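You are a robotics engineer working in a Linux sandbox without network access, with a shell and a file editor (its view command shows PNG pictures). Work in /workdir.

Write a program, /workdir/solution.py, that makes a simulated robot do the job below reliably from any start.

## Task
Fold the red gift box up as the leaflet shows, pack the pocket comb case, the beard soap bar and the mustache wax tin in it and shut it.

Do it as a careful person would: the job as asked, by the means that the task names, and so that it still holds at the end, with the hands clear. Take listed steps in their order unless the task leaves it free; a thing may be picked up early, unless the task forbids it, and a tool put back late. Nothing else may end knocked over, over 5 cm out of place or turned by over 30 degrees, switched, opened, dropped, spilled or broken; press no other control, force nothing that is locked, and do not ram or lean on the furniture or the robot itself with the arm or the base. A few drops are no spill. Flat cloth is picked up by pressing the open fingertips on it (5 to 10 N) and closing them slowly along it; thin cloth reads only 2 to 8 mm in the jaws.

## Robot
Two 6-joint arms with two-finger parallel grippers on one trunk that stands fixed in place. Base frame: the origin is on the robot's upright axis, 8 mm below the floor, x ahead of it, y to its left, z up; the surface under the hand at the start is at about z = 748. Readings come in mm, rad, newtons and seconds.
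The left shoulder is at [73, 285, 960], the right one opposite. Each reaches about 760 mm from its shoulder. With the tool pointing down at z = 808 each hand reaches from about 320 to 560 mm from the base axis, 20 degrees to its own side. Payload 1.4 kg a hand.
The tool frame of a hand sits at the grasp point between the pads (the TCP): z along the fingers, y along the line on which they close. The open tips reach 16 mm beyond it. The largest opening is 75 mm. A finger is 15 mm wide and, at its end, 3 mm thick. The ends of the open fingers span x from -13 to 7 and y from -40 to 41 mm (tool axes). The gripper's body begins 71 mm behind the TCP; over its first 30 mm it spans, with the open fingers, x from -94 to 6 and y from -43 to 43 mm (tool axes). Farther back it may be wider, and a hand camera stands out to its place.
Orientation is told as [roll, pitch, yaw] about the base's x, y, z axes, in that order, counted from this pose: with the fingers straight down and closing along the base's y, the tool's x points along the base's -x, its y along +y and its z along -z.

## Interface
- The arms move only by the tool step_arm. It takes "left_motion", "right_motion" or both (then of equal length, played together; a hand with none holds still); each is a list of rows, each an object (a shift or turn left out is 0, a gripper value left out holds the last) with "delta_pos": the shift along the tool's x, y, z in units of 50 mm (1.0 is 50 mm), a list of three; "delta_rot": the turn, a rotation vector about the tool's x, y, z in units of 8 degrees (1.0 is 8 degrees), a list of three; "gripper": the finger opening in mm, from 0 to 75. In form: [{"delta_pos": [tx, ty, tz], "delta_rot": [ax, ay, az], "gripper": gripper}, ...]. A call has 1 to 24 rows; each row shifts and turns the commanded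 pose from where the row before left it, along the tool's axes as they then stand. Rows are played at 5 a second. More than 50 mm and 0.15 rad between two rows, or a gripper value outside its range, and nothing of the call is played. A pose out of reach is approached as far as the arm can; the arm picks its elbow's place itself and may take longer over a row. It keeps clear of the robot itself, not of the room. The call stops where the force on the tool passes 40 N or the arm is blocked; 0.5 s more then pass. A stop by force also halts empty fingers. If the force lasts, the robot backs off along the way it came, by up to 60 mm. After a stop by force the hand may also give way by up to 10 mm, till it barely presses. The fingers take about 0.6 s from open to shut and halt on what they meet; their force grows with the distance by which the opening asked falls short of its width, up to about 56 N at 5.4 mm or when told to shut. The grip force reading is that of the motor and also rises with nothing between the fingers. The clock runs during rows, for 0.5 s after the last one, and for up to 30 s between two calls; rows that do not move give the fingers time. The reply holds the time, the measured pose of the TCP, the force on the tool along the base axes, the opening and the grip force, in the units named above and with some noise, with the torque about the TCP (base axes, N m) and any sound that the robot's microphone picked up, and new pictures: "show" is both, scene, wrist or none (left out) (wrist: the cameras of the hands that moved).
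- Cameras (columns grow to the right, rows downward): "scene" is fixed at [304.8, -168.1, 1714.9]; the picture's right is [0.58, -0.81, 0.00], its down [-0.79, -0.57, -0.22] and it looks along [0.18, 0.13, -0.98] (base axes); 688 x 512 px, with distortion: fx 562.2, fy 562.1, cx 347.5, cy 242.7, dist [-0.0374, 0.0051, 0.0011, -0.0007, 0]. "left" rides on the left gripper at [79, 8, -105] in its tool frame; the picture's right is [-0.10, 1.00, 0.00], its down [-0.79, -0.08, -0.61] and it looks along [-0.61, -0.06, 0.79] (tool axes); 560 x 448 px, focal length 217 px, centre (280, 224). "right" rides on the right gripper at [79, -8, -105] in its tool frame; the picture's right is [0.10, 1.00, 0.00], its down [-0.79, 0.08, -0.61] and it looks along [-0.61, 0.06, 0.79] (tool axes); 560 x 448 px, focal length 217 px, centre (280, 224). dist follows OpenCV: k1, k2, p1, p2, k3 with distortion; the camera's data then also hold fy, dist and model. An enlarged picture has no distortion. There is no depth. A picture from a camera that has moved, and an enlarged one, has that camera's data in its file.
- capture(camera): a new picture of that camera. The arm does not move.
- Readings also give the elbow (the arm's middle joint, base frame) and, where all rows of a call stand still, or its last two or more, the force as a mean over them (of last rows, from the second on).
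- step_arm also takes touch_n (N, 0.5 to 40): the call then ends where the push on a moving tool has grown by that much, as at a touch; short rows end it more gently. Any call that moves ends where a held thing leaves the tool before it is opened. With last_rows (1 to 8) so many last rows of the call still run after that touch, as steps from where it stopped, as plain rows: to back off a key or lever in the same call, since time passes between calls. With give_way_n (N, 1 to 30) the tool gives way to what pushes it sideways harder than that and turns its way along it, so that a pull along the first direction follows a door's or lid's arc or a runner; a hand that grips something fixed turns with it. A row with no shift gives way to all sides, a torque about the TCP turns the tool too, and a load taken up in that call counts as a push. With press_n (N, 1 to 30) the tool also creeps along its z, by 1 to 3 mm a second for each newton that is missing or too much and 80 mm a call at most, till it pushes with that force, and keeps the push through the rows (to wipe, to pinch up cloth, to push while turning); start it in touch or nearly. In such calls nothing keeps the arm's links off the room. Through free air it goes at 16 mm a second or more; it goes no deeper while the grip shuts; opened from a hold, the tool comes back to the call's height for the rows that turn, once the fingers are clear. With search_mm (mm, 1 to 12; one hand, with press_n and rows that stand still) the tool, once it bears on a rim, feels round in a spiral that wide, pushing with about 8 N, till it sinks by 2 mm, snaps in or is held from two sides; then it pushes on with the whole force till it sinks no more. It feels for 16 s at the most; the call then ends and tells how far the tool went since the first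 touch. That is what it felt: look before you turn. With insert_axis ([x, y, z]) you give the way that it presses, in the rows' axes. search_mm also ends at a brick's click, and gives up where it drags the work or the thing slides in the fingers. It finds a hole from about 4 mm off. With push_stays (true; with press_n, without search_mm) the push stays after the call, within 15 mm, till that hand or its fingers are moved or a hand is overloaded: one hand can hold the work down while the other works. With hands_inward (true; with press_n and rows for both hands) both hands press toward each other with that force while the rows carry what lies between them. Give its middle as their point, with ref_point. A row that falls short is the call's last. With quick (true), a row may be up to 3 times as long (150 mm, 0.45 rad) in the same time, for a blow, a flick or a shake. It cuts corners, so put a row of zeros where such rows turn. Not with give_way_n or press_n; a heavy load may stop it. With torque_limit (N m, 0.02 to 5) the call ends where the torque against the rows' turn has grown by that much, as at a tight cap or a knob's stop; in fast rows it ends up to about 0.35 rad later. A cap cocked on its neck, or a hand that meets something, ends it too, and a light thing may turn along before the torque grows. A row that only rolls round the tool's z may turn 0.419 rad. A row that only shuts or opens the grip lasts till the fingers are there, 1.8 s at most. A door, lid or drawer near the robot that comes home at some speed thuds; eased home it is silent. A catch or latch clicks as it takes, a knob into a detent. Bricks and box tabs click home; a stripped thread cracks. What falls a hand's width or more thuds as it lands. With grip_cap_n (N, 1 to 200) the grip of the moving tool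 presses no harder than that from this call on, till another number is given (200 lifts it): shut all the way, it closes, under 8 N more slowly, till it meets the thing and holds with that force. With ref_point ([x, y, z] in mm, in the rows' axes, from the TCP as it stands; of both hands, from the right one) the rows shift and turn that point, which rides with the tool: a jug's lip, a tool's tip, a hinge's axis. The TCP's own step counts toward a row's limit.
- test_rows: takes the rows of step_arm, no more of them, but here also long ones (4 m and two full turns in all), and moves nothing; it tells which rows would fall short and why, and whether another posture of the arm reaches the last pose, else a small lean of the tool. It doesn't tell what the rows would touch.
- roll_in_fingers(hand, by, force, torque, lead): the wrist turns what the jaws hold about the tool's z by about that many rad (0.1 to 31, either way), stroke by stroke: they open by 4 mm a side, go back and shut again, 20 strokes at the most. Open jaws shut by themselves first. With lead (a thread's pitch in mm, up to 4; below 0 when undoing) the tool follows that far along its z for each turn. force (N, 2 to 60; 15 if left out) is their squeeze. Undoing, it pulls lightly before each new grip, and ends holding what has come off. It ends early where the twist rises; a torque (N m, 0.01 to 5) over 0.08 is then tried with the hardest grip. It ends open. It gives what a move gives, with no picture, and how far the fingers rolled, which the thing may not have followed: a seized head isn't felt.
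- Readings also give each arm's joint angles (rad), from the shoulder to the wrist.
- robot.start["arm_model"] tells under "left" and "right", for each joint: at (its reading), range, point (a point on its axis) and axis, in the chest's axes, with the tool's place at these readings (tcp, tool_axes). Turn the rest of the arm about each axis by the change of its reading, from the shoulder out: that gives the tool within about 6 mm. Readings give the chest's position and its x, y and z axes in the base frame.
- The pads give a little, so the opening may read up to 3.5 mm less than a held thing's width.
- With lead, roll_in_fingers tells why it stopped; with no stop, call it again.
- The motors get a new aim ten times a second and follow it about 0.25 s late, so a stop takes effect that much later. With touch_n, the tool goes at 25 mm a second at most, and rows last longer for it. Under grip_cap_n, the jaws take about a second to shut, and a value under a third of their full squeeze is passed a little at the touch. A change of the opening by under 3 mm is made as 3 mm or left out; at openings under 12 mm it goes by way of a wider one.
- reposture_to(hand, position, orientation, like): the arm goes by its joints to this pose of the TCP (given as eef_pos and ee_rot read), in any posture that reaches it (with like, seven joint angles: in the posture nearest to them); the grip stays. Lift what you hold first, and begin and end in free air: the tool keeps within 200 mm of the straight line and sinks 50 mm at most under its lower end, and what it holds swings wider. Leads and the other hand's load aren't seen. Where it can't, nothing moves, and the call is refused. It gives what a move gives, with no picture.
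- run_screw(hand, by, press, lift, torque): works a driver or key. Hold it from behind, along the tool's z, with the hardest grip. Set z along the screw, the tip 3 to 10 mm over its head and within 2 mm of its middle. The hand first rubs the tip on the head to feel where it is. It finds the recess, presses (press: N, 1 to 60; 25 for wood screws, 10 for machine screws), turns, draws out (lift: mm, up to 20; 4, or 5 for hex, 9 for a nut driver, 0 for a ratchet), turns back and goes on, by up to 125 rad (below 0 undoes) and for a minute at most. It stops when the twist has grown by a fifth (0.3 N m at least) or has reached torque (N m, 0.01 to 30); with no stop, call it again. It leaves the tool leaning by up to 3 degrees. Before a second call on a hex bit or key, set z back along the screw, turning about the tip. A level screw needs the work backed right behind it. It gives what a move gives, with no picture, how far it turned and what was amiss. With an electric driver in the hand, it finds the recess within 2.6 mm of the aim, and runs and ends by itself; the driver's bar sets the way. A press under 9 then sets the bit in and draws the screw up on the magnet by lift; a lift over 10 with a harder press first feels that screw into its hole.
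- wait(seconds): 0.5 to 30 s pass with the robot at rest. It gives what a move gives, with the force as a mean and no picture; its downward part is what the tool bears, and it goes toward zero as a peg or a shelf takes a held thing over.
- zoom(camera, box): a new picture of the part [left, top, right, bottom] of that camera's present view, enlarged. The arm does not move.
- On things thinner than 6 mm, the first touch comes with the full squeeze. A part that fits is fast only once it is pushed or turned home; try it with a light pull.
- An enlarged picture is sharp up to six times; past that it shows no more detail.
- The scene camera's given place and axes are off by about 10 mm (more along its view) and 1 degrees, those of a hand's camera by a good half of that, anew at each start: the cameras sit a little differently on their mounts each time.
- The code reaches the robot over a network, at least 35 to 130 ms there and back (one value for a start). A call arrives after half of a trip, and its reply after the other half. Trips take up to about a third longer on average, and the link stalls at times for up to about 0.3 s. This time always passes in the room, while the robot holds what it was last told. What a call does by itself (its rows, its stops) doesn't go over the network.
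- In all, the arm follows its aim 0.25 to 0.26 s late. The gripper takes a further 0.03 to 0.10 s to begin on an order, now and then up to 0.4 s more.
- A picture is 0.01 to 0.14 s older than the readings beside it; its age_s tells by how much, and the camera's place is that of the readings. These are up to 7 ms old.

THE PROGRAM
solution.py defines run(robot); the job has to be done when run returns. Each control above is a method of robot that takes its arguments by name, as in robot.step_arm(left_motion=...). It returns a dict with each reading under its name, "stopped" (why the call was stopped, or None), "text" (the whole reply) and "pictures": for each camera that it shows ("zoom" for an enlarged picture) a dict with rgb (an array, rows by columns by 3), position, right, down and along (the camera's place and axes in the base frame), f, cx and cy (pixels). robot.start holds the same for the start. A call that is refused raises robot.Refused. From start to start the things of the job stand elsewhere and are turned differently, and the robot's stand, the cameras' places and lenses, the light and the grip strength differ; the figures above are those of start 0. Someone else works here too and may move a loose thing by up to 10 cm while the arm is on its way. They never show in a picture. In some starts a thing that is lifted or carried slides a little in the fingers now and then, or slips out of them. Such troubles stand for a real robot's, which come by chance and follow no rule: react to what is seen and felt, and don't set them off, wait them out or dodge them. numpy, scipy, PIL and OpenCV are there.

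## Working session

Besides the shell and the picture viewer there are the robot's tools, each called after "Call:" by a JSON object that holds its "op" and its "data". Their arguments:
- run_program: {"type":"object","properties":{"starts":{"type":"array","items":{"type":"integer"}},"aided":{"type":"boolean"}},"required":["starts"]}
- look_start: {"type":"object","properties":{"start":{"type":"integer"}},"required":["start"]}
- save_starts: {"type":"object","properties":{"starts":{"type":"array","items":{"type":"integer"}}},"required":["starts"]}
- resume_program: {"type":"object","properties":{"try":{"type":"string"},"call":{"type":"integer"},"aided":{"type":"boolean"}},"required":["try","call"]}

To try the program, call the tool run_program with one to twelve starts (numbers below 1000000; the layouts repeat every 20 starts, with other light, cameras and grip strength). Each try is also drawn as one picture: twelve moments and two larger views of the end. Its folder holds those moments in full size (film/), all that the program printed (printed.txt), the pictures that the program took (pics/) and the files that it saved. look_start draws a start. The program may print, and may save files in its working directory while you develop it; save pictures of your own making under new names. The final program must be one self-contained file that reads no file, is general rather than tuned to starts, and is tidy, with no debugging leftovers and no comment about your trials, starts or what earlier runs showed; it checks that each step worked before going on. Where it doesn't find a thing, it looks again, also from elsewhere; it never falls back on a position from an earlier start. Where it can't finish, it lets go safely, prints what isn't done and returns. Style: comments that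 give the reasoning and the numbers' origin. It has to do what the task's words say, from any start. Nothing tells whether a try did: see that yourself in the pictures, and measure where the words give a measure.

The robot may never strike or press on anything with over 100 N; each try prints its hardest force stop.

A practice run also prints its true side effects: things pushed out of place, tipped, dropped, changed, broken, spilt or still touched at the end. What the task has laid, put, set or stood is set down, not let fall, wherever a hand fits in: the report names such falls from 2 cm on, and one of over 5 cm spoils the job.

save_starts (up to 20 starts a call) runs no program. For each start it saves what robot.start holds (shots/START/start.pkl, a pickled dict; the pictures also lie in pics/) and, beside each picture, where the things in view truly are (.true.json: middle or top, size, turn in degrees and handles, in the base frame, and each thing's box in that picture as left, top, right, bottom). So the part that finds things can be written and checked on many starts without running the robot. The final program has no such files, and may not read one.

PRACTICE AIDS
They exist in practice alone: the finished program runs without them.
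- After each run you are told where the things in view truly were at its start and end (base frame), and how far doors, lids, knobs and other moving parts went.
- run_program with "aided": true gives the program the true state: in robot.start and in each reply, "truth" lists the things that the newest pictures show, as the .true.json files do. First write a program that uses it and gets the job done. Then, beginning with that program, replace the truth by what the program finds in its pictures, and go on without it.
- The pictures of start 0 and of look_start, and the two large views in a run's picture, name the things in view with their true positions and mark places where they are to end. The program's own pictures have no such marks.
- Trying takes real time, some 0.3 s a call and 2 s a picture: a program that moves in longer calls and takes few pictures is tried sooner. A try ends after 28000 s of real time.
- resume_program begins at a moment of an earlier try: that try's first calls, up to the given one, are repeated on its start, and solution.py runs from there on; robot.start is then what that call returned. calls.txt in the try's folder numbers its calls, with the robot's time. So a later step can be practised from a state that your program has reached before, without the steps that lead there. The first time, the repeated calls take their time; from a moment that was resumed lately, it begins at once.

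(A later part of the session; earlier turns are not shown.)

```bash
            self.go(hand, pad(3, 0, 0, 1), pad(3, 0, 0, 2.5), *[pad(3, 0, 0, 4)] * 2, *[pad(0, 0, 6.4, 4)] * 2,
                    pad(0, 0, push, 4), other=[holder] * 7 + [brace(4)] * 3 + [brace(push)], step=2)
            arc = [cos_sin(angle) for angle in angles]
            # Briskly, as the edge creeps off the pad with time.
            self.go(hand, *[pad(radius * (c - 1), radius * s, push * c, .8 * push * s) for c, s in arc], step=11)
            self.wait(7)
            c, s = arc[-1]
            self.go(hand, pad(radius * (c - 1), .8 * radius * s), pad(10, .7 * radius * s), pad(10, 25), other=[holder])
        self.go(hand, pad(14, 60))

    def pop_wing(self, hand):
        """The lid's far edge is out of reach, so a wing is bent up to serve as its handle."""
        holder = self.hold_flat(OTHER[hand], (30, 180), facing(350, 40, 325), 14)
        strokes = [(6, (10, 20, 40)), (4, (20, 40, 55))]
        self.pop(hand, holder, (129.5, 180), 0, 49.5, 20, strokes[self.angle(hand, 'wing') > 12:])

    def raise_back(self, hand):
        """Lift the lid by that handle; the back wall's crease has the longest lever and gives."""
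        self.hold_flat(OTHER[hand], (65, max(-35, 272 - self.box[0, 3])), facing(0, 40, 350), 10)

        def grip(back, wing=None, out=26, jaws=None):
            wing = np.interp(back, (0, 60), (38, 15)) if wing is None else wing
            return Aim(panel('wing', back=back, wing=wing) @ pose(abreast(90, 0, 8), (80 + out, 180, 1)), np.zeros(3), jaws)

        start = max(0, self.angle(hand, 'back'))
        self.enter(hand, beside(grip(start, out=75, jaws=30), z=15))
        self.go(hand, grip(start, out=62), exact=True)
        self.go(hand, grip(start), step=8, exact=True)
        self.go(hand, *[grip(start, jaws=0)] * 9, grip_cap_n=12)
        self.go(hand, *map(grip, np.linspace(start, 76, 9)[1:]), step=15)
        self.wait(8)
        self.go(hand, grip(64, 17), grip(52, 17), grip(42, 17), *[grip(42, 17, jaws=30)] * 2, grip(42, 17, 80), step=15)

    def pop_front(self, hand):
        holder = self.hold_flat(OTHER[hand], (28, 22), facing(0, 42), 17, 44)
        strokes = [(10, (8, 18, 28, 38)), (6, (15, 30, 45, 60, 70))]
        self.pop(hand, holder, (50, -113.4), 270, 57.4, 20, strokes[self.angle(hand, 'front') > 12:])

    def stand_back(self, hand):
        """From behind, push the back wall right over until its ears bear on the side flaps."""
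        self.hold_side(OTHER[hand], 16)
        start = np.clip(self.angle(hand, 'back'), 24, 70)

        def finger(angle, push=0, returning=False):
            c, s = cos_sin(angle)
            # First on the lid, where there is room under it; then on the wall, or the lid's crease gives.
            radius = 48 if returning else np.interp(angle, (85, 125), (92, 48))
            rock = np.interp(angle, (80, 130), (-14, 0)) if returning else np.interp(angle, (50, 100, 130), (20, 5, 0))
            R = abreast(np.interp(angle, (25, 60, 100, 150), (72, 70, 55, 40)), rock)
            point = (np.interp(angle, (28, 90), (80, 68)), 56 + radius * c + 4 * s, radius * s - 4 * c)
            return aim(point, R, (0, -push * s, push * c), 0, (3, 0, 0))

        self.enter(hand, beside(finger(start), 100))
        self.go(hand, finger(start))
        self.go(hand, *[finger(a, np.interp(a, (60, 100, 138, 156), (0, 1.5, 2, 7)))
                        for a in np.linspace(start + 5, 156, 15)], step=12)
        self.wait(10)
        back = [finger(a, returning=True) for a in (145, 130, 115, 100, 85)]
        self.go(hand, *back, beside(back[-1], 112), step=15)

    def flatten_wing(self, hand):
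        """Bend the handle flat again: it would be in the way of the hands."""
        self.hold_side(OTHER[hand], 16)
        start, back, lid = (self.angle(hand, name) for name in ('wing', 'back', 'lid'))

        def grip(wing, out=14, jaws=None, forward=2):   # erring forward does not undo the back wall
            T = panel('wing', back=back + forward, lid=lid, wing=wing)
            return Aim(T @ pose(abreast(90, 0, 40), (80 + out, 160 + out / 2, 1)), np.zeros(3), jaws)

        self.enter(hand, grip(start, 90, 35))
        self.go(hand, grip(start), exact=True)
        self.go(hand, *[grip(start, jaws=0)] * 6, *[grip(a, forward=6) for a in np.linspace(start, -12, 5)], grip_cap_n=25)
        self.wait(6)
        self.go(hand, grip(0, forward=4), grip(0, jaws=30), grip(0), grip(0, 80))

    def stand_front(self, hand):
        self.hold_side(OTHER[hand], 16)
        start, flip = min(self.angle(hand, 'front'), 70), np.diag([1., -1, 1])
        R = rz(270) @ flip @ abreast(15, 32) @ flip

        def finger(angle, push=0, gap=0):
            (c, s), (c_low, s_low) = cos_sin(angle), cos_sin(max(angle, 70))
            # The tip hangs 12 mm past the wall's edge.
            point = (62, -56 - 57.4 * c + 12 * c_low - 4 * s_low - gap, 57.4 * s - 12 * s_low - 4 * c_low)
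            return aim(point, R, (0, push * s, push * c), 0)

        self.enter(hand, beside(finger(start, gap=22), z=38))
        self.go(hand, finger(start, gap=22), finger(start, gap=10), step=15, exact=True)
        self.go(hand, *[finger(a, np.interp(a, (138, 156), (2.5, 7))) for a in np.linspace(start + 2, 156, 13)], step=8)
        self.wait(10)
        self.go(hand, *map(finger, (140, 125, 110, 95, 80)), aim((80, -90, 100), R), step=10)

    def fold_back_ear(self, hand):
        """One stroke, low on the ear and near its end, so that the wall is not levered open."""
        self.hold_side(OTHER[hand], 15)
        start, top = min(self.angle(hand, 'back_ear') - 5, 40), 158
        postures = np.array([(265, 55, 355), (258, 56, 346), (244, 58, 333), (220, 58, 315)])

        def finger(angle, gap=0, push=1, farthest=None):
            part = np.clip((farthest or angle) / top, 0, 1)
            R = facing(*[np.interp(angle, (-22, 40, 95, top), column) for column in postures.T])
            return against('back_ear', dict(back=92, back_ear=angle), (125 + 5 * part, 68 - 3 * part), R, gap, push)

        self.enter(hand, beside(finger(start, 9), 45, 0, 20))
        self.go(hand, beside(finger(start, 9), 30), finger(start, 9), step=12, exact=True)
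        self.go(hand, *map(finger, np.linspace(start, 90, 7)[1:]), step=10)
        self.go(hand, *map(finger, np.linspace(90, top, 5)[1:]), step=10)
        self.wait(7)
        rest = sprung_back(top)
        off = finger(rest, 12, 0, top)
        self.go(hand, *[finger(top + part * (rest - top), 2 * part, 0, top) for part in (.25, .5, .75, 1)],
                off, beside(off, 60, 0, 20), step=10)

    def fold_front_ear(self, hand):
        """Shut fingers start the ear; then they open, and the second one backs the wall meanwhile."""
        self.hold_side(OTHER[hand], 15)
        start, top = min(self.angle(hand, 'front_ear') - 5, 40), 156

        def touch(angle, R, gap, push):
            return against('front_ear', dict(front=92, front_ear=angle), (np.interp(angle, (0, top), (126, 129)), -68),
                           R, gap, push * np.interp(angle, (100, 140), (1, .3)), FINGER * (1, -1, 1))

        def shut(angle, gap=0):
            R = facing(np.interp(angle, (40, 95), (349, 354)), 45, np.interp(angle, (-22, 95), (330, 340)))
            return touch(angle, R, gap, 1)

        def spread(angle, gap=0):
            camera = np.interp(angle, (40, 90), (352, 360))
            one = touch(angle, facing(camera, 44, camera + np.interp(angle, (100, 125), (0, 3))), gap, 1)
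            to_wall = one.pose[1, 3] + 57 + np.interp(angle, (100, 130), (5, 0))
            jaws = 50 if angle < 100 else min(50, to_wall)
            return Aim(one.pose @ shift(0, jaws / 2, 0), one.force, jaws)

        self.enter(hand, beside(shut(start, 9), 45, 0, 25))
        self.go(hand, beside(shut(start, 9), 30, 0, 3), shut(start, 9), step=12, exact=True)
        self.go(hand, *map(shut, np.linspace(start, 95, 7)[1:]), step=10)
        self.go(hand, shut(75, 3), shut(55, 3), shut(42, 8), *[spread(42, 8)] * 3, step=10)
        self.go(hand, *map(spread, (60, 80, 100)), step=10)
        self.go(hand, *map(spread, np.linspace(100, top, 7)[1:]), step=4)
        self.wait(7)
        rest = sprung_back(top)
        off = spread(rest, 12)
        self.go(hand, *[spread(top + part * (rest - top), 2 * part) for part in (.25, .5, .75, 1)],
                off, beside(off, 60, 0, 20), step=6)

    def pop_side(self, hand):
        strokes = [(6, (10, 20, 40)), (4, (20, 40, 60, 80))]
        self.pop(hand, self.hold_base(OTHER[hand]), (206.8, -15), 0, 58, 32, strokes[self.side_lift(hand) > 12:])

    def side_lift(self, hand):
        return sum(self.angle(hand, name) for name in ('outer', 'top', 'inner'))

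    def raise_side(self, hand):
        """The back of the inner finger pushes the raised end inward until the outer wall stands."""
        self.hold_base(OTHER[hand])
        jaws = 70

        def finger(outer, top, inner, push=0, gap=0):
            T, total = panel('inner', outer=outer, top=top, inner=inner), outer + top + inner
            if total < 80:      # on the cut edge, 12 mm above the tip; later the tip on the face
                point, spot = apply(T, (206.8, -5, 0)), (0, jaws / 2 + 5, -12)
            else:
                point, spot = apply(T, (195, -5, -2)), (0, jaws / 2 + 1.5, -1)
            return aim(point + (gap, 0, 0), abreast(np.interp(total, (32, 100, 140), (8, 25, 35)), 33),
                       push * T[:3, 2], jaws, spot)

        self.enter(hand, beside(finger(0, 8, 24, gap=20), z=25))
        self.go(hand, finger(0, 8, 24, gap=10), step=12, exact=True)
        shapes = [(0, 8, 24), (0, 12, 33), (0, 15, 45)] + [(outer, 18, 52) for outer in (8, 20, 35, 50, 65, 78, 87)]
        self.go(hand, *[finger(*shape, push=1.5) for shape in shapes], step=8)
        self.wait(6)
        self.go(hand, finger(75, 14, 42), finger(60, 10, 32), finger(50, 8, 28, gap=8), finger(45, 8, 28, gap=25), step=10)

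    def crease_ridge(self, hand):
        """The side wall has two creases 5 mm apart.  The stiffer one gives only when the ridge is
        pressed hard from above, and without it the tabs cannot reach their slots."""
        self.hold_any_side(OTHER[hand])

        def finger(outer, top, inner, inward=0, down=0, gap=0):
            point = apply(panel('inner', outer=outer, top=top, inner=inner), (175, -10, -1))
            return aim(point + (gap, 0, 0), abreast(76, 10), (-inward, 0, -down), 0, (3, -2, 0))

        self.enter(hand, finger(46, 8, 33, gap=25))
        self.go(hand, finger(46, 8, 33, gap=10), exact=True)
        self.go(hand, *[finger(outer, 8, 33, .6) for outer in (46, 60, 70, 80, 88)], step=6)
        self.go(hand, finger(90, 15, 50, 1.5, 1.5), finger(90, 20, 70, 1.5, 3), step=4)
        for force in (10, 15, 20, 25):
            if self.arms[hand].error()[2] < -18:
                raise Trouble('the finger has slipped off the ridge')
            self.go(hand, *[finger(90, 20, 70, 3, force)] * 2, step=4)
        self.wait(6)
        self.go(hand, finger(90, 20, 70, 1, 2), *[finger(outer, 20, 40) for outer in (88, 70, 50)],
                finger(50, 20, 30, gap=20), step=6)

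    def roll_side(self, hand):
        """Pinch the inner wall down over the ears, then draw it down until its tabs click home."""
        self.hold_any_side(OTHER[hand])

        def rear(outer, gap=0):
            point = apply(panel('outer', outer=outer), (122.3, -5, 0)) + (gap, 0, 0)
            return aim(point, abreast(np.interp(outer, (50, 90), (55, 40)), 33), (-(gap == 0), 0, 0), 66, (4, -33, 0))

        def pinch(top, inner, down_inside, up_outside):
            a = apply(panel('inner', outer=89, top=top, inner=inner), (151 + down_inside, -5, 0))
            b = apply(panel('outer', outer=89), (88.3 + up_outside, -5, 0))
            R = abreast(np.degrees(np.arctan2(a[2] - b[2], b[0] - a[0])), 33)
            return aim((a + b) / 2, R, (-1, 0, -.7), min(75, norm(b - a)), (4, 0, 0))

        def astride(z, lean, width, jaws=None, down=0):
            return aim((89.5, -5, z), abreast(lean, 33), (0, 0, -down), width if jaws is None else jaws, (0, -width / 2, 0))

        self.enter(hand, beside(rear(48, 35), z=25))
        self.go(hand, rear(48, 10), step=15, exact=True)
        self.go(hand, *map(rear, (50, 60, 70, 80, 89)), step=6)
        for shape in (55, 40, 40, 34), (68, 48, 40, 32), (80, 56, 40, 28), (86, 62, 42, 22):
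            self.go(hand, *[pinch(*shape)] * 3, step=3, turn=.05)
        self.go(hand, astride(19, 0, 30), astride(18, -4, 25), step=3, turn=.05)
        for width in (20, 15, 10):      # the tabs scrape over the base here, so the grip is capped
            self.go(hand, *[astride(18, -4, width)] * 3, step=2, turn=.05, grip_cap_n=18)
        self.go(hand, *[astride(18, -4, 6, 0)] * 4, *[astride(18, 0, 6, 0)] * 2)
        self.go(hand, *[astride(18, 0, 6, 0)] * 5, grip_cap_n=3)
        for z in (11, 6):
            self.go(hand, *[astride(z, 0, 6, 0, 7)] * 4, step=.7)
        self.go(hand, astride(12, 0, 6, 0), *[astride(12, 0, 6, 20)] * 4)
        self.go(hand, astride(85, 0, 6, 20), grip_cap_n=200)
        self.hold_wall(hand, 15)        # a press on the ridge seats tabs that have not clicked yet

    def fold_wing(self, hand):
        """The other hand steadies the upright lid by the tuck flap, which is still flat."""
        holder, start, top = OTHER[hand], min(self.angle(hand, 'wing'), 45), 158
        lid = dict(back=90, lid=0)

        def steady(u, z, jaws=None, down=0):
            return aim((u, 55, z), facing(0, 24), (0, 0, -down), jaws)

        def finger(angle, gap=0):
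            R = facing(np.interp(angle, (0, 155), (360, 348)), 50, np.interp(angle, (0, 155), (362, 330)))
            return against('wing', dict(lid, wing=angle), (119, 188), R, gap, 1)

        self.swing({holder: steady(150, 215, 50), hand: beside(finger(start, 15), 70, 0, 20)})
        self.go(holder, steady(70, 205), steady(10, 203), other=[finger(start, 12)], exact=True)
        self.way_out[holder] = [steady(10, 203, 40)] * 3 + [steady(70, 205), steady(150, 215)]
        self.go(holder, *[steady(10, 203, 0)] * 5, steady(10, 203, 0, 4))
        for angles in np.linspace(start, 50, 3), (70, 95), (115, 135, top):
            self.go(hand, *map(finger, angles), step=8)
        self.wait(7)
        rest = sprung_back(top)
        self.go(hand, *[finger(top + part * (rest - top), 2 * part) for part in (.25, .5, .75, 1)], finger(rest, 15), step=8)

    def fold_tuck(self, hand):
        """A push would bend the lid instead, so the nearly shut jaws twist the flap like a wrench.
        Once it is bent over, a finger can press it on from above."""
        self.hold_wall(OTHER[hand], 10, v=-30)
        top = 132

        def wrench(angle, up=10, jaws=4, lid=0):
            R = abreast(90, 0, np.interp(angle, (20, 80), (65, 90)))
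            return Aim(panel('tuck', back=90, lid=lid, tuck=angle - lid) @ pose(R, (0, 223.7 + up, 1)), np.zeros(3), jaws)

        def finger(angle, gap=0, down=2, farthest=None):
            R = rx(np.interp(farthest or angle, (60, 150), (5, 20))) @ facing(0, 25)
            return against('tuck', dict(back=90, tuck=angle), (0, 264.7), R, gap)._replace(force=np.array([0., 0, -down]))

        if self.angle(hand, 'tuck') < 40:
            self.swing({hand: beside(wrench(0, 75, 40), 140, -30)})
            self.go(hand, wrench(0, 68, 40), wrench(0, 10, 40), exact=True)
            self.go(hand, *[wrench(0)] * 3, *[wrench(a, lid=-a / 9) for a in (15, 30, 45, 60, 75, 86)])
            self.wait(7)
            self.go(hand, wrench(70, lid=-4), wrench(58), wrench(58, jaws=30), wrench(58, 75, 30),
                    beside(wrench(58, 75, 0), 0, 10, 25))
        else:
            self.enter(hand, finger(55, 25, 0))
        self.go(hand, finger(55, 25, 0), finger(55, 10, 0), exact=True)
        for angles in (55, 70, 85), (100, 115, top):
            self.go(hand, *map(finger, angles), step=8)
        self.wait(8)
        rest = sprung_back(top)
        self.go(hand, *[finger(a, 0, 0, top) for a in np.linspace(top, rest, 5)[1:]], finger(rest, 25, 0, top), step=8)

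    @staticmethod
    def on_lid(angle, gap=0, forward=0, down=0):
        R = rx(np.interp(angle, (0, 45, 90), (-6, 0, 5))) @ facing(0, np.interp(angle, (0, 60), (45, 30)))
        return against('lid', dict(back=90, lid=angle), (-5, 202), R, gap)._replace(force=np.array([0., -forward, -down]))

    def lower_lid(self, hand):
        """Bring the lid down until the tuck flap nearly meets the front wall; it springs back half way."""
        start = min(self.angle(hand, 'lid'), 30)
        self.hold_wall(OTHER[hand], 14, v=-42, u=73, rock=18)
        self.enter(hand, beside(self.on_lid(start, 8), z=50))
        self.go(hand, self.on_lid(start, 8), exact=True)
        self.go(hand, *[self.on_lid(a, 0, 2, 1) for a in np.linspace(start, 38, 4)], self.on_lid(50, 0, 1, 1), step=8)
        self.wait(4)
        self.leave(OTHER[hand])     # from here on the push is downward and holds the box itself
        self.go(hand, *[self.on_lid(a, down=1) for a in (65, 75, 83)], step=8)
        self.wait(8)
        self.go(hand, *map(self.on_lid, (70, 60, 50)), self.on_lid(50, 30), step=8)

    def tuck_in(self, hand):
        """The flap's end passes inside the front wall only while it is bent by more than 103 degrees.
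        One hand stands behind the box; the other pinches flap and lid and leads both down."""
        lid, tuck, steerer = self.angle(hand, 'lid'), self.angle(hand, 'tuck'), OTHER[hand]

        def stop(gap, z=20, push=0):
            return aim((-8, 67 + gap, z), rx(-10) @ facing(0, 36), (0, -push, 0), 0)

        def pinch(lid, tuck, gap=0, along=32):
            a = apply(panel('tuck', back=90, lid=lid, tuck=tuck), (5, 223.7 + along, -gap))
            b = apply(panel('lid', back=90, lid=lid), (5, 193.7, -gap))
            R = rx(np.degrees(np.arctan2(b[2] - a[2], b[1] - a[1]))) @ facing(0, 38)
            return aim((a + b) / 2, R, (0, 0, 0) if gap else (0, 1, -.5), min(75, norm(b - a)))

        over = pinch(lid, tuck, 14)
        self.enter(hand, stop(12, 110))
        self.go(hand, stop(8, 40), stop(4), step=15, exact=True)
        self.enter(steerer, beside(over, 40, 0, 40))
        self.go(steerer, over, exact=True)
        self.go(hand, stop(0), step=3)
        for shapes in [(lid, tuck), (52, 85)], [(54, 100), (55, 112)], [(62, 113)], [(68, 112)], [(73, 106, 0, 29)]:
            self.go(steerer, *[pinch(*shape) for shape in shapes], other=[stop(0, push=1)], step=3, turn=.05)
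        off = pinch(73, 100, 3, 29)
        self.go(steerer, off, off._replace(jaws=60), other=[stop(0, push=1), stop(0)], step=4)
        self.go(steerer, beside(off, 0, -15, 40)._replace(jaws=60), other=[stop(10), stop(15, 108)])

    def press_lid(self, hand):
        self.enter(hand, self.on_lid(70, 25))
        self.go(hand, self.on_lid(72, 4), exact=True)
        self.go(hand, *[self.on_lid(a, down=force) for a, force in ((75, 1), (80, 2), (85, 3), (90, 3), (90, 6))], step=3)
        self.wait(8)
        self.go(hand, self.on_lid(90), self.on_lid(90, 60), step=8)


E
```

```text
(no output)
```

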